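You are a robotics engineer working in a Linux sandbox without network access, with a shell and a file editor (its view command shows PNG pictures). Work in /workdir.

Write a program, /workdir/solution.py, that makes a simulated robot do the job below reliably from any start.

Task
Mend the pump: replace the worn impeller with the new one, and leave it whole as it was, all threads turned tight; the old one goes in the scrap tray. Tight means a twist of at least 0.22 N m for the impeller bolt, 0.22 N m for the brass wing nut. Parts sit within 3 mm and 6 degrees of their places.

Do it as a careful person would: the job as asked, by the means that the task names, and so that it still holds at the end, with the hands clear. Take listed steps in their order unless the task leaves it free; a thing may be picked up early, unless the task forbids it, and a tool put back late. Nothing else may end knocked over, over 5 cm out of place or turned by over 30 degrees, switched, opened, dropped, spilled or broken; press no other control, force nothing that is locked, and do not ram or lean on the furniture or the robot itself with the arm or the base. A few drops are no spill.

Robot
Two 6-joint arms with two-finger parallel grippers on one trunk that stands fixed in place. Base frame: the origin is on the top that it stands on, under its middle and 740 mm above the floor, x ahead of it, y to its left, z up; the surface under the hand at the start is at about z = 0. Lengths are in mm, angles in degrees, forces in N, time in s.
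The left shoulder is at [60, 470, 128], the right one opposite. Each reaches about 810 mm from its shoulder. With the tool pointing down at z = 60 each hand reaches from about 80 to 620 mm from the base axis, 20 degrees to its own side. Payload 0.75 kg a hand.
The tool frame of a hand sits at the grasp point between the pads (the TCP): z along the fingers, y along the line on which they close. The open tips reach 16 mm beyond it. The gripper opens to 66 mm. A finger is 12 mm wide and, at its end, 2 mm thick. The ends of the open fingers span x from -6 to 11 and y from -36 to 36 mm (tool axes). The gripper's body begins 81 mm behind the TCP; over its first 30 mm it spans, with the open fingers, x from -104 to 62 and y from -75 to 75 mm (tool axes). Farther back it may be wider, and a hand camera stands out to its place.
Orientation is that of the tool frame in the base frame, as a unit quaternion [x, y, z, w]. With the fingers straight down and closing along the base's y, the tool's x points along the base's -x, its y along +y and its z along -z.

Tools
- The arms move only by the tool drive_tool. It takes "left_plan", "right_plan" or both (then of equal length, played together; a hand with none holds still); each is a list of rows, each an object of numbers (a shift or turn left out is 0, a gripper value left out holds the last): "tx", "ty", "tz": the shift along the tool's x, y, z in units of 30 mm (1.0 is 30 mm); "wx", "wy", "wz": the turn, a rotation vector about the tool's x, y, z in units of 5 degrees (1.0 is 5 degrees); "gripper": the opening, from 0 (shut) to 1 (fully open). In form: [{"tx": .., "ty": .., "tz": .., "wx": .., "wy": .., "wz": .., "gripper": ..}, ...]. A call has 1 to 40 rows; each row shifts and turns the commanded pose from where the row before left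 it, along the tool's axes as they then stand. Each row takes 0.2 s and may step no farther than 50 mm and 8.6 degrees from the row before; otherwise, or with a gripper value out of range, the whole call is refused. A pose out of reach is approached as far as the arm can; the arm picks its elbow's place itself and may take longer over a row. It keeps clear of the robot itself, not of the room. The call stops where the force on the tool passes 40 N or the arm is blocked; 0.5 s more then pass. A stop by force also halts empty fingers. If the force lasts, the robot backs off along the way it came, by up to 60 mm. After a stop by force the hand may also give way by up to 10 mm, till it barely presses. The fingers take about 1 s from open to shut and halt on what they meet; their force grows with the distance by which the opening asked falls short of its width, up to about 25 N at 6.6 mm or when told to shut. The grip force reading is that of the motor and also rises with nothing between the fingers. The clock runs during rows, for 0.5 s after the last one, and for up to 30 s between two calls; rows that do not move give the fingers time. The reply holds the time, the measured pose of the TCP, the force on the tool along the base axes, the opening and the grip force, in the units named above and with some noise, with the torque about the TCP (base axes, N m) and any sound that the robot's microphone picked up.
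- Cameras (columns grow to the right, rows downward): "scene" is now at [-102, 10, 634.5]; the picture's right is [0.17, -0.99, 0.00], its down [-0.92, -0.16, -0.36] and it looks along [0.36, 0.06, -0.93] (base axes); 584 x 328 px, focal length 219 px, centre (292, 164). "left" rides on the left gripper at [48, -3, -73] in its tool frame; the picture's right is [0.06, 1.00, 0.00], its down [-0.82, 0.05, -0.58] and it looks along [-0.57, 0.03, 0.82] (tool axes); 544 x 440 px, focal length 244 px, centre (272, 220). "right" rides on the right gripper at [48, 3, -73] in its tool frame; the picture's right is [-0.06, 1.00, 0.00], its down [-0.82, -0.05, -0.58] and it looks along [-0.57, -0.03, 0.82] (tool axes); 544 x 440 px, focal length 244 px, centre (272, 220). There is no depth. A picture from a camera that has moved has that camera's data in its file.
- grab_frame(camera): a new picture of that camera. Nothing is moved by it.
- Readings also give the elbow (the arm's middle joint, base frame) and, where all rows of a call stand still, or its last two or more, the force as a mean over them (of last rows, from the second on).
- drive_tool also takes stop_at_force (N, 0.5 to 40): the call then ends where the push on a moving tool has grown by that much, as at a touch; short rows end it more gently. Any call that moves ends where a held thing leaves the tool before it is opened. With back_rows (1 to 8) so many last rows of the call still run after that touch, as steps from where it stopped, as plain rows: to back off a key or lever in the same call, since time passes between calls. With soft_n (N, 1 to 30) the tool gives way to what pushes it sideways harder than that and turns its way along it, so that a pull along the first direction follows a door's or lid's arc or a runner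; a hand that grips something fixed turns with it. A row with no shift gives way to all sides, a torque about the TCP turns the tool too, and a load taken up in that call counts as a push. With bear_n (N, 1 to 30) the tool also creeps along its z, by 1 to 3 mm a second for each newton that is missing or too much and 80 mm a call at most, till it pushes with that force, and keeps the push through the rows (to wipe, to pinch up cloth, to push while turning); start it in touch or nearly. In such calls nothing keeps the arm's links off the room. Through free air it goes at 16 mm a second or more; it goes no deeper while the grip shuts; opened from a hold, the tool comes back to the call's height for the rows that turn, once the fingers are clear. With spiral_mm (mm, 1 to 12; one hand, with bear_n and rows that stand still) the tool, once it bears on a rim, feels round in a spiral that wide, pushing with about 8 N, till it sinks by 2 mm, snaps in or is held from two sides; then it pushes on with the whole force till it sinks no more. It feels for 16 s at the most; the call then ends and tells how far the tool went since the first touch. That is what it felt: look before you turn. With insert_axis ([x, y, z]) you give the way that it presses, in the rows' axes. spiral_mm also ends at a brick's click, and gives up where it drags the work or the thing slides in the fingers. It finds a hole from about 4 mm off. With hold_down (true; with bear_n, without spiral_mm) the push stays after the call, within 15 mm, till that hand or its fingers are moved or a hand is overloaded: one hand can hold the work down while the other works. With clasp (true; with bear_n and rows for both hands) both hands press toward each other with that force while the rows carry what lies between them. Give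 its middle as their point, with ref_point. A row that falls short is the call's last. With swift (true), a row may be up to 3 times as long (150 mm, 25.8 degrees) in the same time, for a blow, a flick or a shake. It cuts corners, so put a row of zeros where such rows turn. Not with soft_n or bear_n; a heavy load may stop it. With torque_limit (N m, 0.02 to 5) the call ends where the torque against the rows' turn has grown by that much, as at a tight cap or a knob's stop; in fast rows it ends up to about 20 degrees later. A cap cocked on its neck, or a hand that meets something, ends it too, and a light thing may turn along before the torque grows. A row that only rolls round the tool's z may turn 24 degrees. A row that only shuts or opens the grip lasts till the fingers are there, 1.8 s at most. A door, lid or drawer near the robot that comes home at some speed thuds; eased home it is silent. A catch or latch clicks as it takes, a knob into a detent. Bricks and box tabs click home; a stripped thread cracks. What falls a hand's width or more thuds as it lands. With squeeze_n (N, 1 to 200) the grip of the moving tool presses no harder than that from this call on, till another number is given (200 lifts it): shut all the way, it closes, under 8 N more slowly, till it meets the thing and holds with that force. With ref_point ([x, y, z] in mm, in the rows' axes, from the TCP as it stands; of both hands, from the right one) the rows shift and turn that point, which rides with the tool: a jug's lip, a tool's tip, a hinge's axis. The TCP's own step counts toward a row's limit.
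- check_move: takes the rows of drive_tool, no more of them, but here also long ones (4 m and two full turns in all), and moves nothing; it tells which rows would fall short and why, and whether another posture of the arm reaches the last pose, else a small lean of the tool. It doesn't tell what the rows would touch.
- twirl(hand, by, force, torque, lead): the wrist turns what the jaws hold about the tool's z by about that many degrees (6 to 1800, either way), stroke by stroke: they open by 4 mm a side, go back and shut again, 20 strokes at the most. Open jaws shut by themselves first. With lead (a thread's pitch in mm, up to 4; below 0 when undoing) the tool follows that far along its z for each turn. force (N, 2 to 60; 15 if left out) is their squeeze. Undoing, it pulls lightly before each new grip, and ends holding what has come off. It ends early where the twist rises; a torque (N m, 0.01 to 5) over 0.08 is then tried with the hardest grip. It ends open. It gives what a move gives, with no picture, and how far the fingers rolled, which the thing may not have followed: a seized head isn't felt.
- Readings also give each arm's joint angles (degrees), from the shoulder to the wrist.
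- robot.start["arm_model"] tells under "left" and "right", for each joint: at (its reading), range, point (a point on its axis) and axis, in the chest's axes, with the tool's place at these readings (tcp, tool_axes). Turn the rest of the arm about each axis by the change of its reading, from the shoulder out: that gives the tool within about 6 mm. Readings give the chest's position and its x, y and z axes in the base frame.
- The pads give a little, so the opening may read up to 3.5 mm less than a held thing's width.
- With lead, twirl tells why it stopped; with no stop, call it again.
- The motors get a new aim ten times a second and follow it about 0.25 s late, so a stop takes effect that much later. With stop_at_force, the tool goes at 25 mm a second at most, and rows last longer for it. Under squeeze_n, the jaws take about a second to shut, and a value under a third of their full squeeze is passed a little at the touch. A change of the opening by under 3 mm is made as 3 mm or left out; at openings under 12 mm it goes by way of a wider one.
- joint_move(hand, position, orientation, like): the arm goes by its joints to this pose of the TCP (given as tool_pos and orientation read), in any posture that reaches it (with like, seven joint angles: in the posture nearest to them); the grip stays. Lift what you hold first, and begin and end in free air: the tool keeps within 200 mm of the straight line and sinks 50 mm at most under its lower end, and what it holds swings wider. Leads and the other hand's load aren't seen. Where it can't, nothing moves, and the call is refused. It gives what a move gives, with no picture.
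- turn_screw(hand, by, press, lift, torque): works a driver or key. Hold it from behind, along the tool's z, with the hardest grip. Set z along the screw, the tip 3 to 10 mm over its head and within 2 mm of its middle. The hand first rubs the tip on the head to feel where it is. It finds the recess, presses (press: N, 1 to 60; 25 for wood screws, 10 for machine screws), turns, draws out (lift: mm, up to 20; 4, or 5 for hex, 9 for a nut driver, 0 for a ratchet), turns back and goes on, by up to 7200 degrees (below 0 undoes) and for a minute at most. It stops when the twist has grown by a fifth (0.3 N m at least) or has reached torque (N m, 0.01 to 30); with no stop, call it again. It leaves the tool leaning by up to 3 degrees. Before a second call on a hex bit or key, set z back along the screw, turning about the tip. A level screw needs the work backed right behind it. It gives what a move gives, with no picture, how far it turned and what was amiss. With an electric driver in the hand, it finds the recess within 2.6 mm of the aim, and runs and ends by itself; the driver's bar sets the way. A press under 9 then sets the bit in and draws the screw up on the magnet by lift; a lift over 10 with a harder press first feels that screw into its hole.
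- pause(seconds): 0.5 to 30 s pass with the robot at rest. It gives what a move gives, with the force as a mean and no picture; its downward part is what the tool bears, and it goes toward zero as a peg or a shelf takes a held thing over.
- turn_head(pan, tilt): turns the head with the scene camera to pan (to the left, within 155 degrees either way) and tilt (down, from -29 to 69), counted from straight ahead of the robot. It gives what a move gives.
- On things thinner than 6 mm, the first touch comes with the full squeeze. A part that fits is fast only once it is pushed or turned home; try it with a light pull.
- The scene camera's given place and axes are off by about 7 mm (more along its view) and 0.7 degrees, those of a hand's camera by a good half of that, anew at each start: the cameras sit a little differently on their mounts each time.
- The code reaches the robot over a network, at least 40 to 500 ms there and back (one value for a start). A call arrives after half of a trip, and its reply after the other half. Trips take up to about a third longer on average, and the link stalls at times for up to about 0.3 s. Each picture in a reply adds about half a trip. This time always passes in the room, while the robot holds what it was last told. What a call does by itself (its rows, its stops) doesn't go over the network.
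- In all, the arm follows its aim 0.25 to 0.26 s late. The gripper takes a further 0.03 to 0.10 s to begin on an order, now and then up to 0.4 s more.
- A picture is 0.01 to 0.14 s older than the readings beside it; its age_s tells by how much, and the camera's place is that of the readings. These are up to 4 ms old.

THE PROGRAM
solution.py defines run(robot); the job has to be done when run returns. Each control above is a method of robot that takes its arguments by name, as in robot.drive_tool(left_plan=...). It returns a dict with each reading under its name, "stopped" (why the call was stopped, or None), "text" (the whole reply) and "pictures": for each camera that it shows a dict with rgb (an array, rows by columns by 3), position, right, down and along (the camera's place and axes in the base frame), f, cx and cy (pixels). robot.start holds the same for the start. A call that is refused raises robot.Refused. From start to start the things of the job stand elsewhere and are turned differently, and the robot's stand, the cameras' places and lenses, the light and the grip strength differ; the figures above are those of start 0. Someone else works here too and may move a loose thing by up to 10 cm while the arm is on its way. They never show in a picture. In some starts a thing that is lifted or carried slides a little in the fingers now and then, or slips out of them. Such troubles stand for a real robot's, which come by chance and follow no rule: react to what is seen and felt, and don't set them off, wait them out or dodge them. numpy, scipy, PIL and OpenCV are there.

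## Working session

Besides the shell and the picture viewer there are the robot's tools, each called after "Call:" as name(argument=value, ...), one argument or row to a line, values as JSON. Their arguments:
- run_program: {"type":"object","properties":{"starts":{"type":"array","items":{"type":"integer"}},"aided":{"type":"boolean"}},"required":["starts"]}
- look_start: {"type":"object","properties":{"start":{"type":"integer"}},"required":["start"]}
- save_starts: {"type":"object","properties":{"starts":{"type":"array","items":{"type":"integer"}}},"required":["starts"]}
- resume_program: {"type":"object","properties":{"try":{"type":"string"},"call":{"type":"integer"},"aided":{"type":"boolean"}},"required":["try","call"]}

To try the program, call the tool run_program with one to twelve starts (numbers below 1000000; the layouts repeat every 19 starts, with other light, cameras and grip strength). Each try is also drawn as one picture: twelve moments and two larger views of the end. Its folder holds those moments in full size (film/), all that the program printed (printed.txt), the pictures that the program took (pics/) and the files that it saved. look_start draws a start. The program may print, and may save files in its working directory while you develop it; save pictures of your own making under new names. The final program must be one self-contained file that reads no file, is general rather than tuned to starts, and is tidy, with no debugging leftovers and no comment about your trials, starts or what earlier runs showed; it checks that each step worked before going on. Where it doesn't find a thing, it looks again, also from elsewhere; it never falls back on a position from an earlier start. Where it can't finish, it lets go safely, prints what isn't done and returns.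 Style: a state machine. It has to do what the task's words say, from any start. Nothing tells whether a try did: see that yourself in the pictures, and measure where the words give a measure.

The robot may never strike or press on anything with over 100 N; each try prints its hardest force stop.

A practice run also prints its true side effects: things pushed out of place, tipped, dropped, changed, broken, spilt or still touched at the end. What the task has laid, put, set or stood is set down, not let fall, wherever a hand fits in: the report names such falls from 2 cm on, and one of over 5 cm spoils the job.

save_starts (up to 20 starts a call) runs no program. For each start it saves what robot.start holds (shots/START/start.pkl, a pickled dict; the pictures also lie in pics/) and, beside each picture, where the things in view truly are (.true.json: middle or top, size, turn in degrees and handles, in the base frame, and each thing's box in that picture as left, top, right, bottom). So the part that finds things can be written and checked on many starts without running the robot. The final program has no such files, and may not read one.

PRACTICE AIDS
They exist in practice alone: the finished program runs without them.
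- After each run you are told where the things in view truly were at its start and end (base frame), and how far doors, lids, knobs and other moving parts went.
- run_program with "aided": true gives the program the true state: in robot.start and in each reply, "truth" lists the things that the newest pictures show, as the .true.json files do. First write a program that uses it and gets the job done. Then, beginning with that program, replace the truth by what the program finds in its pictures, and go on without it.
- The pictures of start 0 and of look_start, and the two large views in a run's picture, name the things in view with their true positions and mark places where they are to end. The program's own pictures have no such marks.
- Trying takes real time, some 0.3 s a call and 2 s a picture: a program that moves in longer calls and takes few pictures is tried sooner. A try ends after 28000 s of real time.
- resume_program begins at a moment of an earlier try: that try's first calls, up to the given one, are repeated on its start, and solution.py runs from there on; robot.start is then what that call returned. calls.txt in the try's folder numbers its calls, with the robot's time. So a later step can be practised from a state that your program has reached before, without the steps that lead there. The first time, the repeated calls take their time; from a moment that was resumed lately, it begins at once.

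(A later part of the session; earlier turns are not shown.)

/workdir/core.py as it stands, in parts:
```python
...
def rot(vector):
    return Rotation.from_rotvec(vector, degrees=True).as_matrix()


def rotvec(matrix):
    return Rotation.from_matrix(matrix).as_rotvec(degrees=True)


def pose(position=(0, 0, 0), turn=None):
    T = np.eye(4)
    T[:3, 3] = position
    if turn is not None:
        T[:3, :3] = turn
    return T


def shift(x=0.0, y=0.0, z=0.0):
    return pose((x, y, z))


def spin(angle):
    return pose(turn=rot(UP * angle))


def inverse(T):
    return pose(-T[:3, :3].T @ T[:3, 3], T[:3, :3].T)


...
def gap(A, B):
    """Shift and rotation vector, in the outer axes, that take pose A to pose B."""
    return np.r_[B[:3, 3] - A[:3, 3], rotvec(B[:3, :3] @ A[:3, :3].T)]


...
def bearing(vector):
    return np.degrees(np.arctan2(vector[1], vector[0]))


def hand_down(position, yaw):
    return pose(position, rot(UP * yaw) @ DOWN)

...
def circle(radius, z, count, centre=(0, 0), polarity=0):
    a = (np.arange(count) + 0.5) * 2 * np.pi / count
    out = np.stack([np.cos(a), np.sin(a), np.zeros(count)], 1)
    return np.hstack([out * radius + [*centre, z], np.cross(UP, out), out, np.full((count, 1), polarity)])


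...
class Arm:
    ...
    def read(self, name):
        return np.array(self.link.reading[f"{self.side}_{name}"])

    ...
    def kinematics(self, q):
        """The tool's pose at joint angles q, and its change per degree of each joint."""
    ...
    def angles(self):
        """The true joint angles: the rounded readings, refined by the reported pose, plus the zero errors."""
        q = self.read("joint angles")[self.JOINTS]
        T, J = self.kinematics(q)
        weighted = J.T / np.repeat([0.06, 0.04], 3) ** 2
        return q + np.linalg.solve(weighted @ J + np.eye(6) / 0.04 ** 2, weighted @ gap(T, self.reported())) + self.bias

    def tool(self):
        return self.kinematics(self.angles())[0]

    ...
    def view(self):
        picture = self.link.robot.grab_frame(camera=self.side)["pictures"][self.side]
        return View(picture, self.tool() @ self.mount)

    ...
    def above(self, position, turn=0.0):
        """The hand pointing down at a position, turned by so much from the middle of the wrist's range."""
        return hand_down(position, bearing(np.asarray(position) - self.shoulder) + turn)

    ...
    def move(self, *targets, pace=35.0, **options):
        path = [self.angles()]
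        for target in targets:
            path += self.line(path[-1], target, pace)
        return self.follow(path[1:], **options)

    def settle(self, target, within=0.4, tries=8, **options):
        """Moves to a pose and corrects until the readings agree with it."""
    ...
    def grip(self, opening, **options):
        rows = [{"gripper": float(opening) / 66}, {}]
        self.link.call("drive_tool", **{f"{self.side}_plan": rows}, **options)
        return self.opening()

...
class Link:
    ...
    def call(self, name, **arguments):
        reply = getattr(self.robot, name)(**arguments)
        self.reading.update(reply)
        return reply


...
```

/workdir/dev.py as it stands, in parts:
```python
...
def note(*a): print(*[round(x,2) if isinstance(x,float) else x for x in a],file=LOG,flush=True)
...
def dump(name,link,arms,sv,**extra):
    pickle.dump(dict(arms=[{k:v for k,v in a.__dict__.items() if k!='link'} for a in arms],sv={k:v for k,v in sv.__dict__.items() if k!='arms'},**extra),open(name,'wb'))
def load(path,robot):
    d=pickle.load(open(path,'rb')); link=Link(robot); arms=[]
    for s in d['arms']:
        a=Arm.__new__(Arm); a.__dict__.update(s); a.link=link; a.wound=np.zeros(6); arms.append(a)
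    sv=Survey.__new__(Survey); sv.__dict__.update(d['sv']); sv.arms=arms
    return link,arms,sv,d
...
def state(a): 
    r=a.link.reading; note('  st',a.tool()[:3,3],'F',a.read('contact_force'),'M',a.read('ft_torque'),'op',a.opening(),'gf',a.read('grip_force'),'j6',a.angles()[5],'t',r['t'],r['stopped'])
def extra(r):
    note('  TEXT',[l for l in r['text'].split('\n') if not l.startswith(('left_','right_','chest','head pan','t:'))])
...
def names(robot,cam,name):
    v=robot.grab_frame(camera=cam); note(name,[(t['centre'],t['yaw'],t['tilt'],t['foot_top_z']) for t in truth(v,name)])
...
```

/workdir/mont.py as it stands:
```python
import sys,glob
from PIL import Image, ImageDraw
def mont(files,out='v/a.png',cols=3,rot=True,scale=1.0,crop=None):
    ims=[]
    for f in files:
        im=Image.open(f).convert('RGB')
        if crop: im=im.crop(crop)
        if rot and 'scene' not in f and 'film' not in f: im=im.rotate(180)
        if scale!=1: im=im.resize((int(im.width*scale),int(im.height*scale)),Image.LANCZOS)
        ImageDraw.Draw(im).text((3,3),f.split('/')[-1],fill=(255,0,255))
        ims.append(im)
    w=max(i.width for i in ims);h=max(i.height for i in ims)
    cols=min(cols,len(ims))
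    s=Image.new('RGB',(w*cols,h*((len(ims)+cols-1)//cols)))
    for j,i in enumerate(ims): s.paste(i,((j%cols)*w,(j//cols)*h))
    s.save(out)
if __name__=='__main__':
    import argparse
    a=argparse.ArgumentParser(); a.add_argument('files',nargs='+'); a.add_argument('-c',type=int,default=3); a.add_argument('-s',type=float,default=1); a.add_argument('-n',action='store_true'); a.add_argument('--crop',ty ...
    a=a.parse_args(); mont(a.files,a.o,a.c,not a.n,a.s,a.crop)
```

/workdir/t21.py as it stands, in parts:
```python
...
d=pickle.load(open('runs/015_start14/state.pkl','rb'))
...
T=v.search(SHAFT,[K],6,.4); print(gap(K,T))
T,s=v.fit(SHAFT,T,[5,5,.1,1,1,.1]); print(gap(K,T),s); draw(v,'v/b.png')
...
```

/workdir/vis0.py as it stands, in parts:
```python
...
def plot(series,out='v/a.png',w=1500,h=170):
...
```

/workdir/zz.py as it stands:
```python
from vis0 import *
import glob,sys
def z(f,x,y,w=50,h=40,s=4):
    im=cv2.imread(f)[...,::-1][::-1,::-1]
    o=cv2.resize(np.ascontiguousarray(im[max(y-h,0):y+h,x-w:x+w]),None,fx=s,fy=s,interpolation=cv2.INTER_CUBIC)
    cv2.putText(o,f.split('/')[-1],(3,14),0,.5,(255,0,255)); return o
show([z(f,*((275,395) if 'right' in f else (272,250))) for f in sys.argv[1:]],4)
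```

View /workdir/v/a.png

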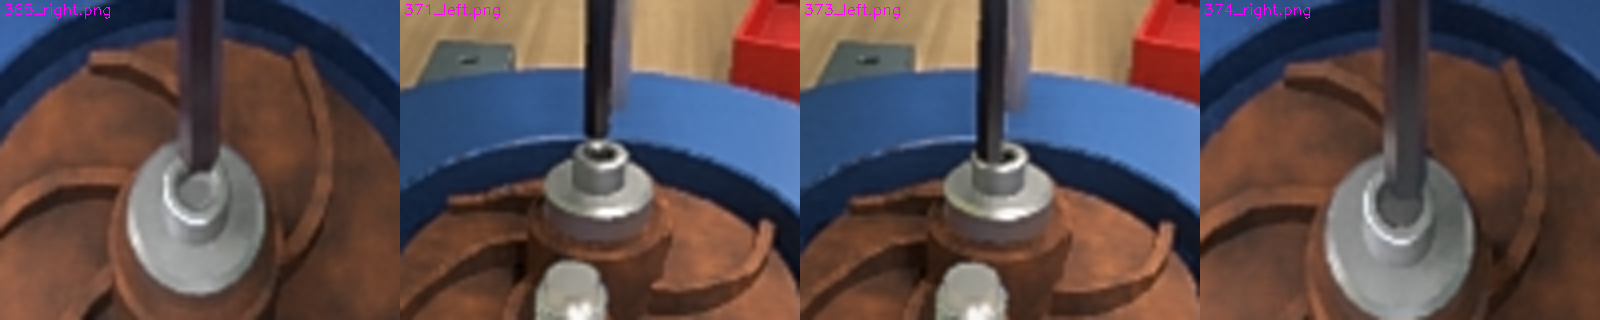

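```bash
cd /workdir && cat > solution.py <<'EOF'
import sys; sys.path.insert(0,'/workdir')
from dev import *
def run(robot):
    link,(L,R),sv,d=load('/workdir/runs/015_start14/state.pkl',robot); a=R
    a.move(shift(z=50)@a.tool())
    aim=a.angles()-a.bias; log=[]
    def go(dq,n=1,rest=2):
        nonlocal aim
        rows=[]
        for k in range(n):
            b=a.kinematics(aim)[0]; aim=aim+dq/n; s=inverse(b)@a.kinematics(aim)[0]
            rows.append(dict(zip(("tx","ty","tz","wx","wy","wz"),map(float,np.r_[s[:3,3]/30,rotvec(s[:3,:3])/5]))))
        r=link.call('drive_tool',right_plan=rows+[{}]*rest)
        q=a.angles()-a.bias; J=a.kinematics(q)[1]
        w=np.r_[a.read('contact_force'),a.read('ft_torque')]
        tau=np.degrees(J[:3].T@w[:3])/1000+J[3:].T@w[3:]
        log.append((r['t'],aim.copy(),q,tau,w,dq))
    st=np.array([.06,.2,.12,.06,.06,.06])
    for s,n in ((1,10),(-1,20),(1,18)):
        for k in range(n): go(st*s)
    for k in range(3): go(st*0,1,10)
    for k in range(4): go(st*0,1,0)
    rng=np.random.default_rng(0); off=np.zeros(6)
    for k in range(60):
        new=rng.uniform(-1,1,6)*st*9; go(new-off,1 if k<30 else 5); off=new
    pickle.dump(log,open('log.pkl','wb'))
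EOF
```

```text
(no output)
```

Call:
resume_program(
  try="015_start14",
  call=312,
)

```text
start 14: the program ran to its end; ended at 667 s after 116 calls; force stops 0; side effects: pump key is still touched; picture: runs/017_start14/film.png
truly, at the start (base frame, mm): new impeller middle [122.0, -127.0, 10.0], turned -100.0 degrees; pump strainer middle [190.0, 50.0, 134.0], turned -90.0 degrees; brass wing nut middle [190.0, 112.0, 154.0], turned -90.0 degrees; brass wing nut middle [190.0, -12.0, 154.0], turned -90.0 degrees; worn impeller middle [190.0, 50.0, 108.0], turned -90.0 degrees; scrap tray top [63.0, -282.0, 4.0], turned 75.0 degrees; yellow hex key middle [259.0, -186.0, 62.0], turned 0.0 degrees; leaflet middle [446.0, 203.0, 133.0], turned -88.0 degrees; scrap tray middle [63.0, -282.0, 15.0], turned -105.0 degrees
truly, at the end (base frame, mm): new impeller middle [122.0, -127.0, 10.0], turned -100.0 degrees; pump strainer middle [185.0, 257.0, 26.0], turned -90.0 degrees; impeller bolt middle [190.0, 50.0, 120.0], turned -90.0 degrees; brass wing nut middle [58.0, 232.0, 12.0], turned -148.0 degrees; brass wing nut middle [354.0, -276.0, 12.0], turned -113.0 degrees; worn impeller middle [190.0, 50.0, 108.0], turned -90.0 degrees; scrap tray top [63.0, -282.0, 4.0], turned 75.0 degrees; yellow hex key middle [186.0, 54.0, 192.0], turned 75.0 degrees; leaflet middle [446.0, 203.0, 133.0], turned -88.0 degrees; scrap tray middle [63.0, -282.0, 15.0], turned -105.0 degrees
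```

```bash
cd /workdir && cat > t22.py <<'EOF'
from vis0 import *
log=pickle.load(open('runs/017_start14/log.pkl','rb'))
aim=np.array([l[1] for l in log]);q=np.array([l[2] for l in log]);tau=np.array([l[3] for l in log])
ser=[]
for j in range(5):
    e=aim[:,j]-q[:,j]
    k,b=np.polyfit(e,tau[:,j],1); print(j,k,b,np.std(tau[:,j]-k*e-b))
    ser.append((f'q{j}',[aim[:,j]-aim[0,j],q[:,j]-aim[0,j]])); ser.append((f'e{j}',[e,(tau[:,j]-b)/k]))
plot(ser,h=150)
EOF
python t22.py
```

```text
0 -1.4356237186444571 0.20502859581035676 0.2850968152328935
1 -1.2333279654462925 -0.806273081099335 1.7595143140409433
2 -3.2898421455891214 1.192580403362286 2.6654095794123025
3 -0.11235163183772968 0.009040021883364502 0.14006321410725406
4 -1.5348032733029924 -0.21680138870635474 1.9150348679796965
```

View /workdir/v/a.png

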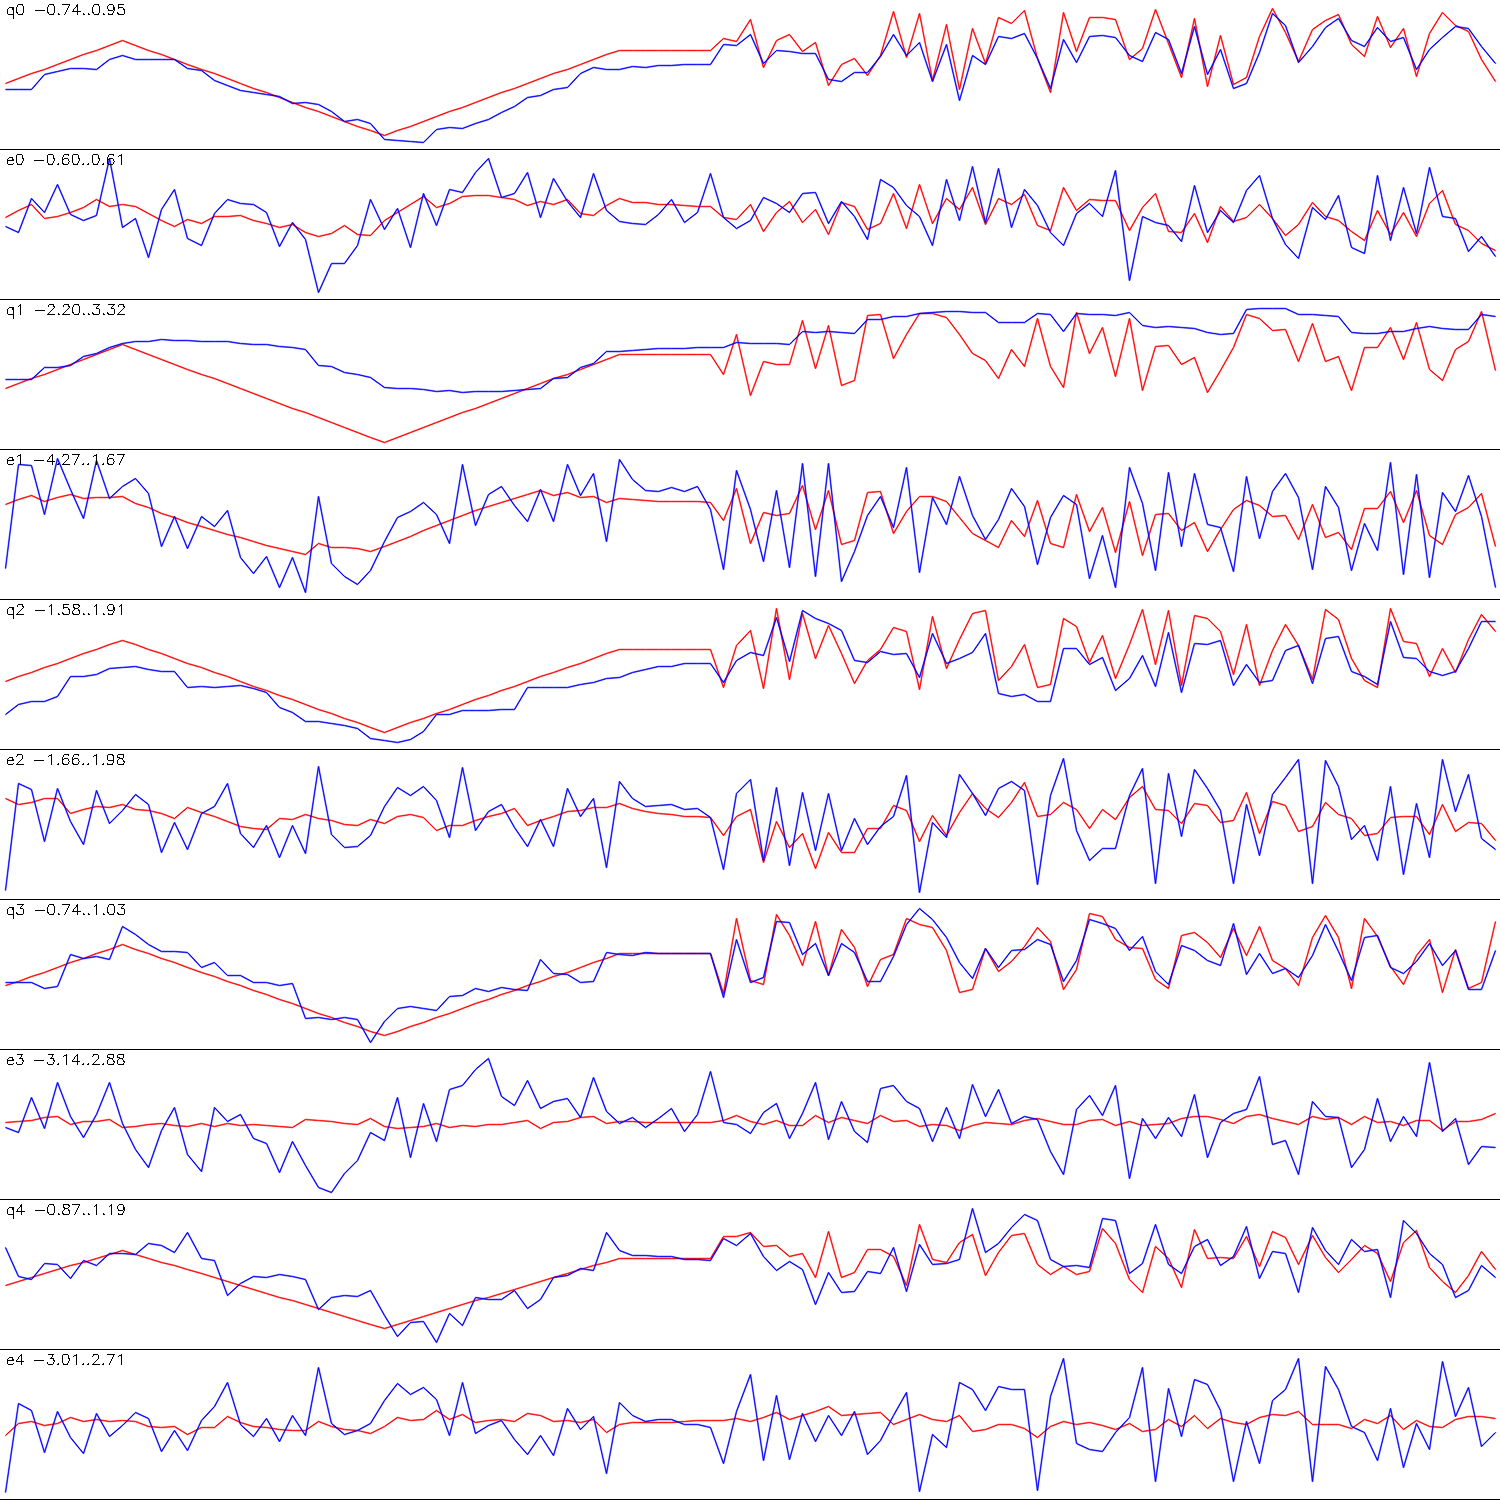

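```bash
cd /workdir && cat > solution.py <<'EOF'
import sys; sys.path.insert(0,'/workdir')
from dev import *
def run(robot):
    link,(L,R),sv,d=load('/workdir/runs/015_start14/state.pkl',robot); a=R
    a.move(shift(z=90)@a.tool()); a.move(shift(z=-15)@a.tool())
    for step,n in ((.002,5),(.01,5),(.03,5),(.1,5),(.3,3),(1,1),(.03,30),(.1,20)):
        D=[]
        for k in range(8):
            T=a.tool(); dv=T[:3,:3].T@[0,0,-step/30]
            r=link.call('drive_tool',right_plan=[dict(zip(('tx','ty','tz'),map(float,dv)))]*n)
            D.append(gap(T,a.tool()))
        note(step,n,'mean',np.mean(D,0),'sd',np.std(D,0))
    for k in range(3):
        T=a.tool(); r=link.call('drive_tool',right_plan=[{}]*5,bear_n=2,insert_axis=list(map(float,T[:3,:3].T@[0,0,-1]))); note(gap(T,a.tool()),r['t']); extra(r)
        a.move(T)
EOF
```

```text
(no output)
```

Call:
resume_program(
  try="015_start14",
  call=312,
)

```text
start 14: the program ran to its end; ended at 663 s after 72 calls; force stops 0; side effects: pump key is still touched; picture: runs/018_start14/film.png
truly, at the start (base frame, mm): new impeller middle [122.0, -127.0, 10.0], turned -100.0 degrees; pump strainer middle [190.0, 50.0, 134.0], turned -90.0 degrees; brass wing nut middle [190.0, 112.0, 154.0], turned -90.0 degrees; brass wing nut middle [190.0, -12.0, 154.0], turned -90.0 degrees; worn impeller middle [190.0, 50.0, 108.0], turned -90.0 degrees; scrap tray top [63.0, -282.0, 4.0], turned 75.0 degrees; yellow hex key middle [259.0, -186.0, 62.0], turned 0.0 degrees; leaflet middle [446.0, 203.0, 133.0], turned -88.0 degrees; scrap tray middle [63.0, -282.0, 15.0], turned -105.0 degrees
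truly, at the end (base frame, mm): new impeller middle [122.0, -127.0, 10.0], turned -100.0 degrees; pump strainer middle [185.0, 257.0, 26.0], turned -90.0 degrees; impeller bolt middle [190.0, 50.0, 120.0], turned -90.0 degrees; brass wing nut middle [58.0, 232.0, 12.0], turned -148.0 degrees; brass wing nut middle [354.0, -276.0, 12.0], turned -113.0 degrees; worn impeller middle [190.0, 50.0, 108.0], turned -90.0 degrees; scrap tray top [63.0, -282.0, 4.0], turned 75.0 degrees; yellow hex key middle [192.0, 54.0, 223.0], turned 75.0 degrees; leaflet middle [446.0, 203.0, 133.0], turned -88.0 degrees; scrap tray middle [63.0, -282.0, 15.0], turned -105.0 degrees
```

```bash
cd /workdir && cat runs/018_start14/log.txt
```

```text
0.0 5 mean [-0.07 -0.24  0.25  0.02 -0.01  0.  ] sd [0.07 0.19 0.13 0.02 0.01 0.  ]
0.01 5 mean [-0.04 -0.12  0.31  0.03 -0.02 -0.  ] sd [0.08 0.09 0.13 0.03 0.04 0.02]
0.03 5 mean [-0.01 -0.1   0.26  0.03 -0.01 -0.  ] sd [0.08 0.1  0.08 0.02 0.01 0.02]
0.1 5 mean [ 0.04  0.16 -0.37  0.03 -0.01 -0.  ] sd [0.1  0.21 1.23 0.14 0.04 0.01]
0.3 3 mean [ 0.06  0.15 -0.9  -0.02  0.   -0.  ] sd [0.13 0.24 0.93 0.06 0.03 0.01]
1 1 mean [ 0.04  0.21 -2.07 -0.07  0.03 -0.02] sd [0.16 0.22 1.28 0.12 0.05 0.05]
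0.03 30 mean [-0.   -0.41  1.07  0.12 -0.01 -0.03] sd [0.16 0.19 0.3  0.05 0.04 0.07]
0.1 20 mean [ 0.13  0.57 -0.58  0.09 -0.02 -0.  ] sd [0.21 0.35 0.56 0.11 0.05 0.01]
[  0.61   2.2  -12.3   -0.22  -0.01   0.1 ] 657.1
  TEXT ["right joints allow a turn about the tool's z of: [170.0, -170.0]"]
[ 0.3   1.98 -8.51  0.   -0.05  0.12] 659.6
  TEXT ["right joints allow a turn about the tool's z of: [170.0, -170.0]"]
[ 0.23  1.92 -6.57  0.21 -0.06  0.  ] 662.2
  TEXT ["right joints allow a turn about the tool's z of: [170.0, -170.0]"]
```

```bash
cd /workdir && cat > t23.py <<'EOF'
from dev import *
log=pickle.load(open('runs/017_start14/log.pkl','rb'))
link,(L,R),sv,d=load('/workdir/runs/015_start14/state.pkl',type('r',(),{'start':{}})())
for i in range(1,56):
    l=log[i];p=log[i-1]
    print(i,round(l[0]-p[0],1),l[2]-p[2],gap(R.kinematics(p[2])[0],R.kinematics(l[2])[0]),l[4][:3])
print(gap(R.kinematics(log[0][1])[0],R.kinematics(log[1][1])[0]))
EOF
python t23.py
```

```text
1 1.3 [ 0.    0.01  0.26  0.01 -0.45 -0.03] [ 0.2   0.93 -1.19  0.16 -0.05  0.03] [1.  6.2 7.1]
2 1.3 [-0.   -0.    0.07 -0.   -0.04  0.  ] [-0.   -0.01 -0.4  -0.03  0.01  0.  ] [1.2 3.5 6.1]
3 1.3 [ 0.19  0.48  0.01 -0.08  0.24  0.21] [-1.37  0.9  -4.91 -0.69  0.2  -0.02] [-2.4 -9.3 -3.4]
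4 1.2 [ 0.04  0.01  0.12  0.02 -0.01 -0.01] [-0.42 -0.08 -0.88 -0.12  0.04  0.04] [1.4 2.6 6.6]
5 1.3 [ 0.03  0.08  0.53  0.42 -0.22  0.04] [-1.71  0.26 -3.93 -0.27  0.51  0.09] [-1.5 -5.5  0.3]
6 1.3 [ 0.01  0.35  0.01 -0.05  0.27 -0.04] [ 0.08 -0.01 -3.78 -0.63  0.09  0.04] [-2.6 -9.6 -3.9]
7 1.3 [-0.01  0.15  0.05  0.03 -0.06 -0.  ] [ 0.11  0.46 -1.68 -0.13  0.06 -0.  ] [0.6 2.8 6.4]
8 1.3 [ 0.13  0.23  0.14 -0.04  0.18  0.14] [-1.09 -0.07 -3.33 -0.53  0.15 -0.01] [ 0.1 -5.  -0.3]
9 1.3 [ 0.04  0.15  0.03  0.43 -0.01  0.07] [-1.69  0.76 -1.57 -0.05  0.48  0.06] [-0.7 -0.9  2.2]
10 1.3 [-0.04  0.11  0.02 -0.11 -0.01  0.02] [ 0.79  0.08 -1.13 -0.13 -0.07 -0.08] [0.8 4.  4.9]
11 1.3 [ 0.   -0.01 -0.08 -0.13  0.17 -0.  ] [ 0.31 -0.47  0.33 -0.11 -0.1  -0.02] [-0.3  2.8  2.9]
12 1.2 [ 0.    0.06 -0.05 -0.09 -0.03  0.  ] [ 0.38  0.24 -0.22 -0.01 -0.09 -0.02] [-2.  -8.1 -6.2]
13 1.3 [-0.01 -0.02  0.02  0.01 -0.1  -0.  ] [ 0.1   0.23  0.21  0.1  -0.02 -0.  ] [ 0.2 -0.9 -0.5]
14 1.3 [-0.11  0.   -0.42 -0.02  0.3  -0.11] [ 1.09 -0.32  2.29  0.1  -0.09 -0.02] [-2.3 -6.3 -5.6]
15 1.5 [-0.03 -0.04  0.02 -0.2  -0.39 -0.  ] [ 1.2   0.84  0.81  0.35 -0.29 -0.07] [-0.2  3.   0.7]
16 1.3 [-0.12 -0.01 -0.02  0.07 -0.03 -0.01] [ 0.91 -0.11  0.3   0.08  0.04 -0.1 ] [1.7 7.5 0.9]
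17 1.3 [-0.06 -0.02  0.03 -0.17 -0.55 -0.04] [ 1.51  1.32  0.8   0.48 -0.31 -0.05] [ 3.8 13.6  3.8]
18 1.3 [-0.07 -0.05  0.02  0.    0.19 -0.03] [ 0.4  -0.91  0.11 -0.16  0.03 -0.04] [ 0.4  1.1 -4.9]
19 1.2 [-0.02 -0.04 -0.08 -0.09  0.1  -0.01] [ 0.4  -0.36  0.81  0.   -0.09 -0.03] [-0.3 -1.5 -6.9]
20 1.3 [-0.03 -0.01 -0.09 -0.   -0.02 -0.01] [ 0.37  0.13  0.75  0.11 -0.04 -0.02] [ 1.2  5.1 -2.8]
21 1.3 [-0.02 -0.08 -0.4  -0.04  0.05 -0.05] [ 0.43  0.36  3.34  0.41 -0.16  0.02] [-1.6 -2.7 -9.1]
22 1.3 [-0.09 -0.03 -0.11  0.02 -0.03 -0.01] [ 0.79  0.06  1.1   0.18 -0.03 -0.07] [ 1.   5.3 -3.2]
23 1.3 [ 0.01 -0.1  -0.24 -0.45 -0.05  0.01] [ 1.52 -0.02  2.6   0.26 -0.52 -0.11] [-0.9 -0.5 -8.8]
24 1.3 [-0.02 -0.66 -0.02  0.01 -0.46 -0.03] [ 0.09 -0.29  7.07  1.1  -0.29  0.02] [ 2.9 18.8  7.4]
25 1.3 [-0.09 -0.03 -0.05 -0.03  0.19 -0.05] [ 0.79 -0.79  0.33 -0.12 -0.02 -0.06] [-0.7  2.3 -5.1]
26 1.2 [-0.12 -0.23 -0.03  0.03  0.03 -0.11] [ 0.88 -0.91  2.27  0.21 -0.08 -0.02] [-1.4 -0.3 -7.2]
27 1.3 [ 0.02 -0.12 -0.1  -0.02 -0.01  0.05] [-0.17 -0.09  1.81  0.22 -0.05 -0.03] [-0.6  1.5 -7.3]
28 1.3 [-0.06 -0.1  -0.26 -0.3   0.08 -0.06] [ 1.48 -0.45  2.54  0.18 -0.38 -0.08] [ 1.1  3.2 -5. ]
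29 1.3 [-0.2  -0.42 -0.03  0.27 -0.38 -0.66] [ 0.91 -0.23  4.77  0.78 -0.26  0.46] [ 2.3 10.3  0.6]
30 1.3 [-0.01 -0.03 -0.05  0.17 -0.33  0.04] [-0.19  1.08  1.18  0.44  0.07  0.01] [ 3.5 13.   3.4]
31 1.3 [-0.01 -0.02  0.06  0.02  0.21 -0.  ] [-0.2  -0.79 -0.58 -0.24  0.09 -0.01] [1.5 8.9 2.3]
32 1.3 [-0.01 -0.05  0.2  -0.01  0.02 -0.05] [-0.01 -0.58 -0.91 -0.18  0.01  0.03] [ 3.3 10.4  3.8]
33 1.3 [ 0.16 -0.04  0.47 -0.04 -0.32  0.13] [-1.28  0.4  -2.21 -0.09  0.05  0.03] [1.6 7.2 1.5]
34 1.3 [ 0.03  0.   -0.01  0.2   0.44 -0.03] [-1.21 -1.05 -0.69 -0.37  0.28  0.1 ] [-0.3 -2.9 -4.7]
35 1.3 [-0.01 -0.05  0.11  0.01 -0.19 -0.  ] [ 0.1   0.23  0.01  0.12 -0.02 -0.  ] [ 3.7 12.1  9.1]
36 1.2 [0.06 0.02 0.   0.09 0.43 0.01] [-1.11 -1.02 -0.92 -0.42  0.21  0.06] [ 0.1 -3.2 -2.9]
37 1.3 [ 0.06  0.    0.   -0.04 -0.04  0.12] [-0.37  0.21  0.02  0.04  0.01 -0.05] [ 1.2 -0.3  2.1]
38 1.3 [0.08 0.01 0.02 0.05 0.   0.1 ] [-0.91  0.22 -0.29 -0.02  0.1   0.01] [0.7 1.2 3.3]
39 1.3 [ 0.08  0.03  0.   -0.02  0.14 -0.01] [-0.7  -0.17 -0.51 -0.17  0.02  0.08] [-1.  -5.3 -1.4]
40 1.3 [ 0.11  0.03  0.57 -0.01 -0.28  0.06] [-1.02  0.16 -3.63 -0.3   0.1   0.06] [-1.7 -9.9 -4.6]
41 1.3 [ 0.03  0.04 -0.    0.41  0.15  0.09] [-1.67  0.08 -0.58 -0.07  0.47  0.04] [-1.4 -4.6  0.5]
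42 1.3 [ 0.08  0.42 -0.01 -0.19  0.33  0.55] [-0.11  0.13 -4.41 -0.71  0.25 -0.45] [-1.7 -9.8 -4.2]
43 1.3 [ 0.02  0.05 -0.   -0.01  0.03 -0.01] [-0.11  0.06 -0.53 -0.08  0.01  0.02] [1.2 3.8 6.2]
44 1.3 [ 0.19  0.42  0.09 -0.11  0.11  0.1 ] [-1.2   0.91 -4.66 -0.61  0.09  0.08] [-0.7 -2.   1. ]
45 1.3 [ 0.07  0.15  0.04  0.02 -0.04  0.04] [-0.6   0.59 -1.61 -0.14  0.07  0.04] [1.3 1.2 4.3]
46 1.3 [-0.03  0.48  0.11  0.37  0.59  0.06] [-1.2  -0.62 -6.08 -1.05  0.67 -0.01] [ -3.7 -14.7  -7.5]
47 1.4 [-0.    0.01  0.03 -0.03 -0.28 -0.  ] [ 0.3   0.81  0.11  0.23 -0.08 -0.  ] [1.3 6.  7.3]
48 2.9 [ 0.04  0.06  0.12 -0.   -0.07  0.02] [-0.31  0.22 -1.22 -0.1   0.03  0.02] [0.4 2.8 4.3]
49 2.8 [-0.01  0.02  0.09  0.03  0.    0.  ] [-0.08 -0.12 -0.79 -0.1   0.06 -0.  ] [0.  1.  2.7]
50 2.9 [ 0.02  0.05  0.07 -0.01 -0.02 -0.04] [-0.12  0.05 -0.92 -0.11  0.    0.05] [0.4 1.9 2.9]
51 0.9 [-0.    0.02  0.02  0.   -0.01  0.  ] [ 0.    0.01 -0.29 -0.03  0.01 -0.  ] [0.7 1.5 3.1]
52 0.9 [ 0.01 -0.01  0.06  0.   -0.04  0.  ] [-0.1  -0.02 -0.21 -0.01  0.01  0.01] [-0.2  0.4  2.4]
53 0.9 [ 0.01  0.02  0.01  0.   -0.01  0.01] [-0.1   0.1  -0.19 -0.01  0.01  0.01] [-0.1 -0.3  2.6]
54 0.9 [-0.    0.01  0.01  0.   -0.    0.  ] [ 0.    0.01 -0.19 -0.02  0.01 -0.  ] [ 0.9 -0.3  0.5]
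55 1.3 [ 0.24 -0.   -0.5  -0.58  0.33  0.58] [-0.3   0.09  2.88  0.1  -0.36 -0.41] [ -3.  -10.9  -9.4]
[-0.71  0.31 -2.76 -0.35  0.18  0.02]
```

```bash
cd /workdir
cat > solution.py <<'EOF'
import sys; sys.path.insert(0,'/workdir')
from dev import *
H=np.vstack([circle(84,0,120),circle(46.4,0,80),circle(10,16,40)])
def run(robot):
    link,(L,R),sv,d=load('/workdir/runs/016_start14/state.pkl',robot); a=R; rel=d['rel']; c=d['c']
    def at(p,yaw): return pose(p)@spin(yaw)@inverse(rel)
    def tip(): return (a.tool()@rel)[:3,3]-c
    def down(mm,n,rest=0,**o):
        dv=a.tool()[:3,:3].T@[0,0,-mm/30/n]
        link.call('drive_tool',right_plan=[dict(zip(('tx','ty','tz'),map(float,dv)))]*n+[{}]*rest,**o); a.wound[1]=np.sign(mm)
    shots=[]
    def both():
        v=robot.grab_frame(camera='left'); return [(t['centre'],t['yaw'],t['tilt'],t['foot_top_z']) for t in v['truth'] if t['name'] in('yellow hex key',)]
    for trial in range(8):
        a.move(at(c+[0,0,14],60))
        for k in range(12):
            a.move(at(c+[0,0,7-min(k,2)],60)); t=tip()
            if np.linalg.norm(t[:2])<.7 and t[2]>1: break
        note('trial',trial,k,t)
        for j in range(8):
            down(2,2,2); note('   ',tip(),a.read('contact_force'),a.read('ft_torque'))
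            if tip()[2]<-3 or (tip()[2]<2 and a.read('contact_force')[2]>10.5): break
        note(both()); a.view()
EOF
```

```text
(no output)
```

Call:
resume_program(
  try="015_start14",
  call=312,
  aided=true,
)

```text
start 14: the program ran to its end; ended at 575 s after 79 calls; force stops 0; side effects: pump key is still touched; picture: runs/019_start14/film.png
truly, at the start (base frame, mm): new impeller middle [122.0, -127.0, 10.0], turned -100.0 degrees; pump strainer middle [190.0, 50.0, 134.0], turned -90.0 degrees; brass wing nut middle [190.0, 112.0, 154.0], turned -90.0 degrees; brass wing nut middle [190.0, -12.0, 154.0], turned -90.0 degrees; worn impeller middle [190.0, 50.0, 108.0], turned -90.0 degrees; scrap tray top [63.0, -282.0, 4.0], turned 75.0 degrees; yellow hex key middle [259.0, -186.0, 62.0], turned 0.0 degrees; leaflet middle [446.0, 203.0, 133.0], turned -88.0 degrees; scrap tray middle [63.0, -282.0, 15.0], turned -105.0 degrees
truly, at the end (base frame, mm): new impeller middle [122.0, -127.0, 10.0], turned -100.0 degrees; pump strainer middle [185.0, 257.0, 26.0], turned -90.0 degrees; impeller bolt middle [190.0, 50.0, 120.0], turned -90.0 degrees; brass wing nut middle [58.0, 232.0, 12.0], turned -148.0 degrees; brass wing nut middle [354.0, -276.0, 12.0], turned -113.0 degrees; worn impeller middle [190.0, 50.0, 108.0], turned -90.0 degrees; scrap tray top [63.0, -282.0, 4.0], turned 75.0 degrees; yellow hex key middle [190.0, 50.0, 189.0], turned 60.0 degrees; leaflet middle [446.0, 203.0, 133.0], turned -88.0 degrees; scrap tray middle [63.0, -282.0, 15.0], turned -105.0 degrees
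```

```bash
cd /workdir && cat runs/019_start14/log.txt; python zz.py $(ls runs/019_start14/pics/*.png | tail -16)
```

```text
trial 0 0 [ 0.49 -0.14  1.08]
    [0.26 0.25 0.28] [ 4.2 21.3  6.2] [-0.25  0.1  -0.03]
    [ 0.3  0.6 -0.2] [ 4.1 20.9  7.6] [-0.23  0.11 -0.04]
    [ 0.2   0.74 -0.01] [ 2.9 19.   7.3] [-0.28  0.15 -0.02]
    [ 0.12  0.67 -0.01] [ 2.9 16.7  8.2] [-0.32  0.16 -0.03]
    [ 0.16  0.86 -0.2 ] [ 3.1 17.5 11.2] [-0.37  0.23 -0.03]
[([190.0, 51.0, 188.0], 60.0, 1, [129.0, 247.0])]
trial 1 2 [-0.01 -0.19  6.93]
    [-0.71 -0.92  3.72] [3.  8.8 5.9] [-0.28  0.   -0.06]
    [-0.8  -0.86  1.11] [ 2.1 10.7  8.2] [-0.41  0.11 -0.04]
    [-0.8  -0.02  1.04] [ 2.5 13.8 10.3] [-0.43  0.21  0.  ]
    [-0.77  0.5   1.04] [ 3.1 14.7 13.4] [-0.39  0.2  -0.03]
[([189.0, 50.0, 189.0], 60.0, 2, [130.0, 248.0])]
trial 2 0 [ 0.02  0.68 11.25]
    [0.14 0.42 7.33] [-0.1  4.1  5.1] [-0.28  0.15 -0.05]
    [0.38 0.61 4.64] [0.7 3.5 5.2] [-0.24  0.13 -0.04]
    [0.6  0.8  2.25] [0.1 4.6 6.1] [-0.3   0.11 -0.05]
    [1.17 2.41 0.86] [ 2.  15.1 15.1] [-0.41  0.24  0.01]
[([191.0, 51.0, 189.0], 61.0, 3, [129.0, 249.0])]
trial 3 1 [-0.56  0.    1.7 ]
    [-0.32 -0.11  0.9 ] [ 2.3 19.2  9.2] [-0.34  0.07 -0.06]
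    [-0.26  0.28  0.95] [ 3.6 18.7  8.8] [-0.36  0.14 -0.02]
    [-0.26  0.39  0.97] [ 2.2 17.5 10.8] [-0.39  0.11 -0.05]
[([190.0, 49.0, 189.0], 60.0, 3, [129.0, 249.0])]
trial 4 5 [-0.31 -0.11  3.39]
    [-0.08  1.5   3.82] [ 3.8 18.7  5.8] [-0.3   0.17 -0.03]
    [-0.3   1.74  2.32] [ 3.2 20.2  7.6] [-0.27  0.18 -0.06]
    [-0.12  1.29  0.95] [ 3.5 20.4  7.5] [-0.24  0.14 -0.07]
    [0.23 1.83 0.87] [ 3.5 19.8  7.9] [-0.29  0.12 -0.06]
    [0.45 2.68 1.17] [ 2.2 17.6  8. ] [-0.41  0.13 -0.03]
    [0.54 2.86 1.19] [ 2.7 19.1  8.3] [-0.22  0.1  -0.04]
    [0.51 2.97 1.19] [ 2.3 15.8 10.8] [-0.37  0.12 -0.04]
[([190.0, 51.0, 189.0], 61.0, 2, [129.0, 248.0])]
trial 5 0 [-0.56 -0.14 15.27]
    [-0.19  1.76 15.89] [-1.2 -5.5  0.1] [-0.28  0.14 -0.04]
    [ 1.03  2.95 13.9 ] [0.4 5.3 5.5] [-0.3   0.17 -0.1 ]
    [ 1.09  3.37 11.63] [0.7 6.9 6.6] [-0.22  0.14  0.  ]
    [1.35 3.07 8.5 ] [1.1 7.8 6.7] [-0.27  0.13 -0.04]
    [1.12 2.68 6.28] [0.5 1.3 2.8] [-0.26  0.12  0.  ]
    [1.12 2.67 3.77] [1.6 7.5 5.8] [-0.27  0.15  0.01]
    [1.   2.71 1.07] [0.9 8.5 8.5] [-0.43  0.2  -0.04]
    [1.61 4.2  0.78] [ 2.6 12.9 12.5] [-0.46  0.21 -0.04]
[([192.0, 52.0, 189.0], 60.0, 3, [129.0, 249.0])]
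trial 6 0 [-0.16 -0.52 10.61]
    [-0.29  0.04  8.12] [1.4 3.2 5.7] [-0.26  0.08 -0.06]
    [-0.7   0.07  3.4 ] [1.3 4.1 6.4] [-0.27  0.09 -0.02]
    [-1.03  0.17  1.18] [1.4 4.5 7.6] [-0.42  0.18 -0.01]
    [-0.82  1.38  0.84] [ 1.8 12.  15.1] [-0.51  0.23 -0.08]
[([189.0, 50.0, 189.0], 60.0, 5, [128.0, 250.0])]
trial 7 0 [-0.18  0.61  9.72]
    [-0.72  0.47  5.42] [1.5 4.2 6.1] [-0.28  0.14 -0.04]
    [-0.69  0.81  2.93] [1.4 5.6 6.5] [-0.28  0.12 -0.06]
    [-0.59  0.96  1.73] [0.8 4.9 5.3] [-0.27  0.11 -0.06]
    [-0.12  1.88  0.94] [ 2.   7.6 10.6] [-0.45  0.19 -0.06]
[([190.0, 50.0, 189.0], 60.0, 5, [128.0, 250.0])]
```

View /workdir/v/a.png

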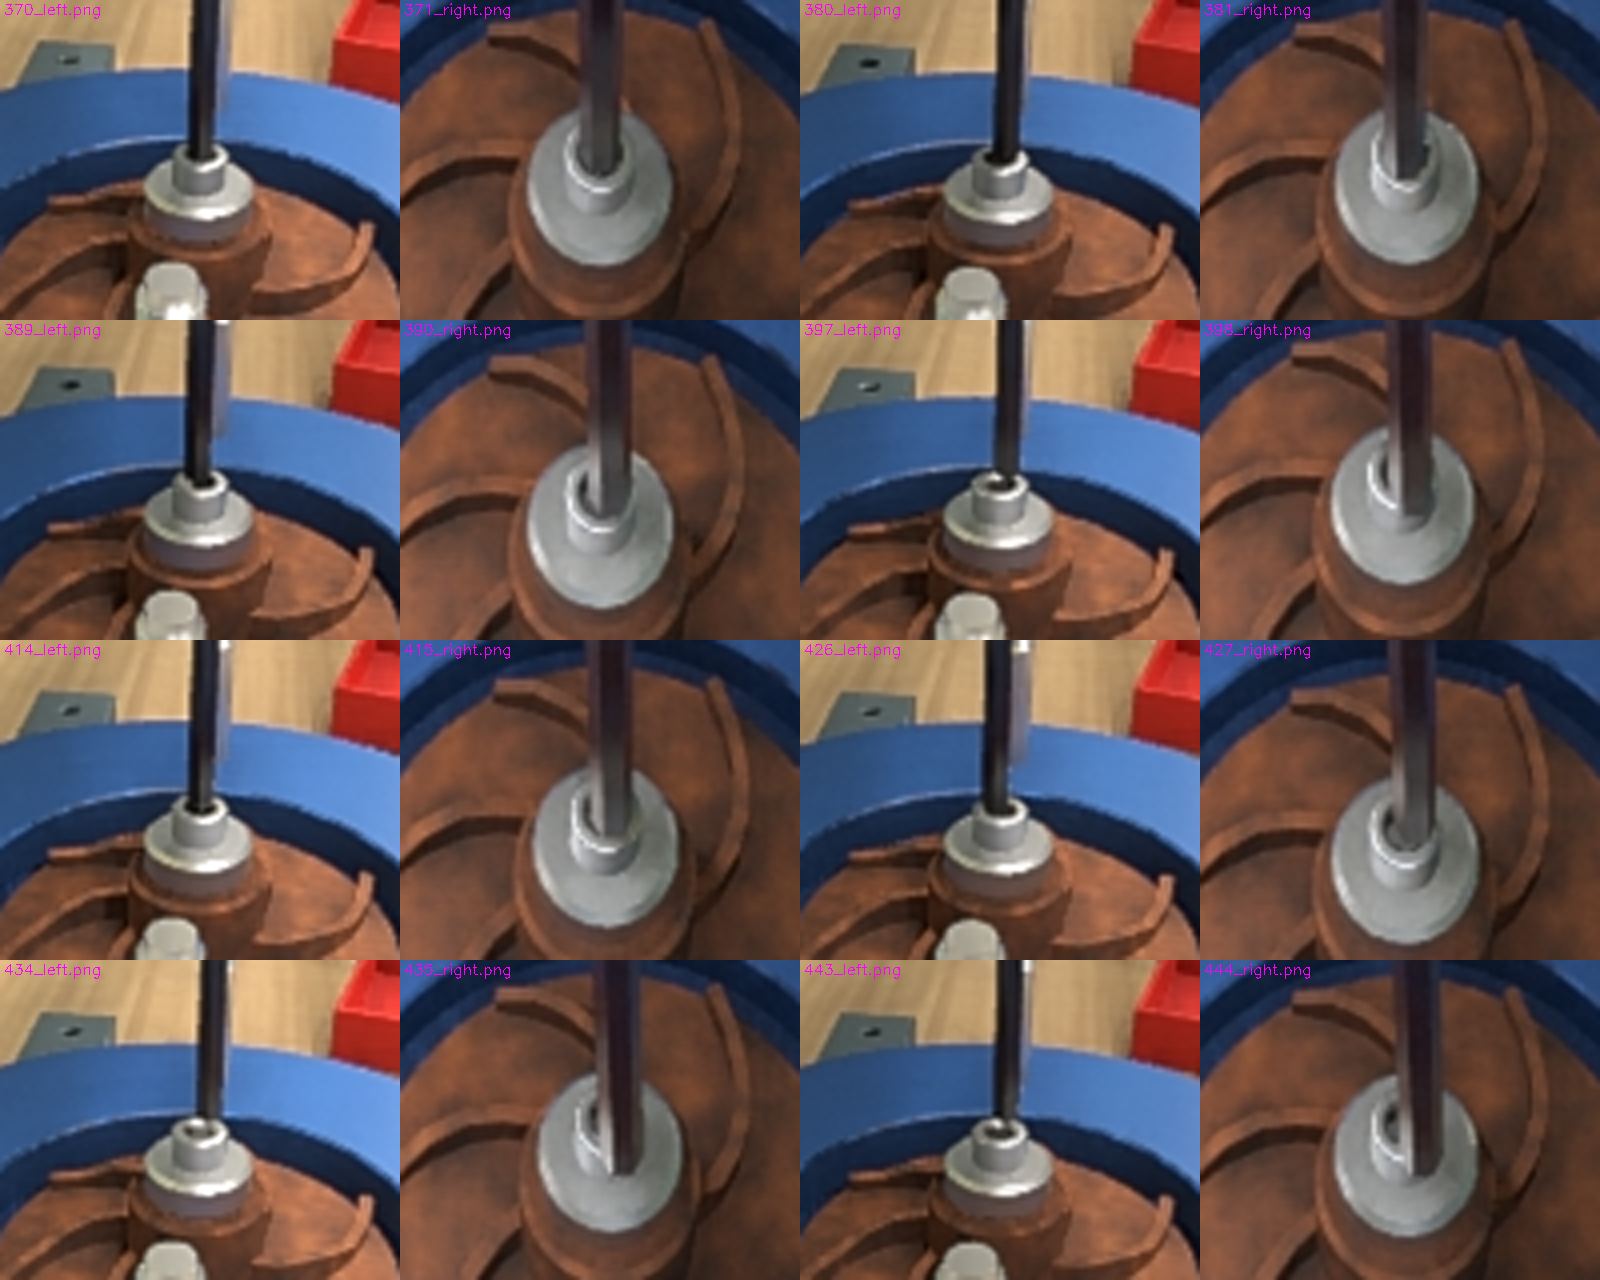

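```bash
cd /workdir
cat > solution.py <<'EOF'
import sys; sys.path.insert(0,'/workdir')
from dev import *
def lean(p,yaw,th): return hand_down(p,yaw)@pose(turn=rot([0,-th,0]))
def run(robot):
    link,(L,R),sv,d=load('/workdir/runs/012_start14/state.pkl',robot); a=R
    shots=[]
    def shot(a):
        v=a.view(); shots.append((v.rgb,v.camera,v.focal,v.centre,a.tool())); 
    k=np.array([259,-186,111.0]); G=lean([-27,0,0],0,60)
    a.move(lean(k+(-30,0,90),0,30)); a.move(pose(k+(-20,0,30))@G,rest=2); shot(a)
    a.settle(pose(k)@G,.8); shot(a); state(a); note(a.angles())
    a.grip(0); state(a); shot(a)
    for z in (20,45,150):
        a.move(pose(k+(0,0,z))@G,pace=8,rest=2); state(a)
    shot(a); names(robot,'right','yellow hex key')
    c=sv.pump[:3,3]; az=bearing(c-a.shoulder)
    L.move(L.above(c+(0,150,170),0))
    K=pose([c[0],c[1]+40,255])@spin(az)
    a.move(pose(k+(0,0,180))@spin(az)@G); a.move(shift(z=30)@K@G); K=pose([c[0],c[1]+120,240])@spin(az); a.move(shift(z=45)@K@G)
EOF
sed -i 's/L.move(L.above(c+(0,150,170),0))/L.move(L.above(c+(0,260,150),0))/' solution.py
cat >> solution.py <<'EOF'
    a.settle(K@G,1); shot(a); K=a.tool()@inverse(G); note(K)
    L.move(hand_down(K[:3,3]+[0,90,55],az)); shot(L)
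    L.move(K@hand_down([0,0,45],0),rest=1); shot(L); shot(a); L.grip(40)
    L.settle(K@hand_down([0,0,0],0),.8); shot(L); shot(a); names(robot,'right','yellow hex key')
    L.grip(0); state(L); a.grip(40); state(a); state(L); shot(a); names(robot,'right','yellow hex key')
    a.move(a.tool()@shift(z=-60),rest=1); shot(a); shot(L)
    dump('state.pkl',link,[L,R],sv,shots=shots)
EOF
```

```text
(no output)
```

Call:
resume_program(
  try="012_start14",
  call=277,
  aided=true,
)

```text
start 14: the program ran to its end; ended at 510 s after 40 calls; force stops 1, the hardest at 40 N; side effects: none; picture: runs/020_start14/film.png
truly, at the start (base frame, mm): new impeller middle [122.0, -127.0, 10.0], turned -100.0 degrees; pump strainer middle [190.0, 50.0, 134.0], turned -90.0 degrees; brass wing nut middle [190.0, 112.0, 154.0], turned -90.0 degrees; brass wing nut middle [190.0, -12.0, 154.0], turned -90.0 degrees; worn impeller middle [190.0, 50.0, 108.0], turned -90.0 degrees; scrap tray top [63.0, -282.0, 4.0], turned 75.0 degrees; yellow hex key middle [259.0, -186.0, 62.0], turned 0.0 degrees; leaflet middle [446.0, 203.0, 133.0], turned -88.0 degrees; scrap tray middle [63.0, -282.0, 15.0], turned -105.0 degrees
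truly, at the end (base frame, mm): new impeller middle [122.0, -127.0, 10.0], turned -100.0 degrees; pump strainer middle [186.0, 258.0, 26.0], turned -90.0 degrees; impeller bolt middle [190.0, 50.0, 120.0], turned -90.0 degrees; brass wing nut middle [58.0, 232.0, 12.0], turned -148.0 degrees; worn impeller middle [190.0, 50.0, 108.0], turned -90.0 degrees; scrap tray top [63.0, -282.0, 4.0], turned 75.0 degrees; yellow hex key middle [44.0, 176.0, 8.0], turned -78.0 degrees; leaflet middle [446.0, 203.0, 133.0], turned -88.0 degrees
```

```bash
cd /workdir && cat runs/020_start14/log.txt; tail -1 runs/020_start14/calls.txt; python mont.py $(ls runs/020_start14/pics/*.png | tail -16) -c 4 -s 0.8
```

```text
    settle 1 [ 0.19  0.25 -0.36  0.39 -0.06 -0.03]
  st [ 231.81 -186.25  111.36] F [-0.7  3.1  6.2] M [-0.14 -0.07 -0.24] op 65.6 gf 0.0 j6 130.81 t 455.4 None
[ 90.22   2.66 132.68 -67.56  69.37 130.81]
  st [ 232.61 -186.37  109.74] F [-0.2  0.3  4.4] M [0.04 0.22 0.04] op 13.9 gf 33.2 j6 131.22 t 457.6 None
  st [ 231.73 -186.46  128.87] F [  1.8  -0.8 -10.2] M [0.13 0.06 0.24] op 13.9 gf 32.9 j6 127.11 t 459.6 None
  st [ 231.42 -185.98  155.41] F [ 0.9 -0.2 -9.6] M [0.17 0.09 0.27] op 13.9 gf 32.7 j6 122.23 t 461.5 None
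  st [ 231.87 -186.16  260.93] F [-0.7  1.2 -9.2] M [ 0.18 -0.06  0.25] op 13.9 gf 33.0 j6 102.75 t 465.5 None
yellow hex key [([258.0, -185.0, 214.0], 0.0, 3, [154.0, 273.0])]
    settle 4 [-0.12  0.36  0.45  0.09  0.25 -0.09]
[[  0.24  -0.97  -0.   192.47]
 [  0.97   0.24   0.   170.86]
 [ -0.    -0.     1.   239.53]
 [  0.     0.     0.     1.  ]]
    settle 3 [ 0.1  -0.43 -0.26  0.07  0.23 -0.12]
yellow hex key [([191.0, 173.0, 199.0], 76.0, 2, [139.0, 258.0])]
  st [192.06 170.69 242.21] F [ 1.1 -3.9 -1.9] M [-0.04  0.07  0.03] op 15.0 gf 32.7 j6 142.1 t 501.4 None
  st [185.89 144.68 250.03] F [-1.2 -2.2 -1.6] M [ 0.14 -0.17  0.06] op 16.3 gf 0.1 j6 10.09 t 507.7 None
  st [192.52 170.99 243.47] F [ 1.  -3.1 -2.3] M [-0.06  0.1   0.02] op 17.7 gf 33.7 j6 142.08 t 507.7 None
yellow hex key [([44.0, 176.0, 8.0], -78.0, 90, [0.0, 15.0])]
317 509.8 s grab_frame
```

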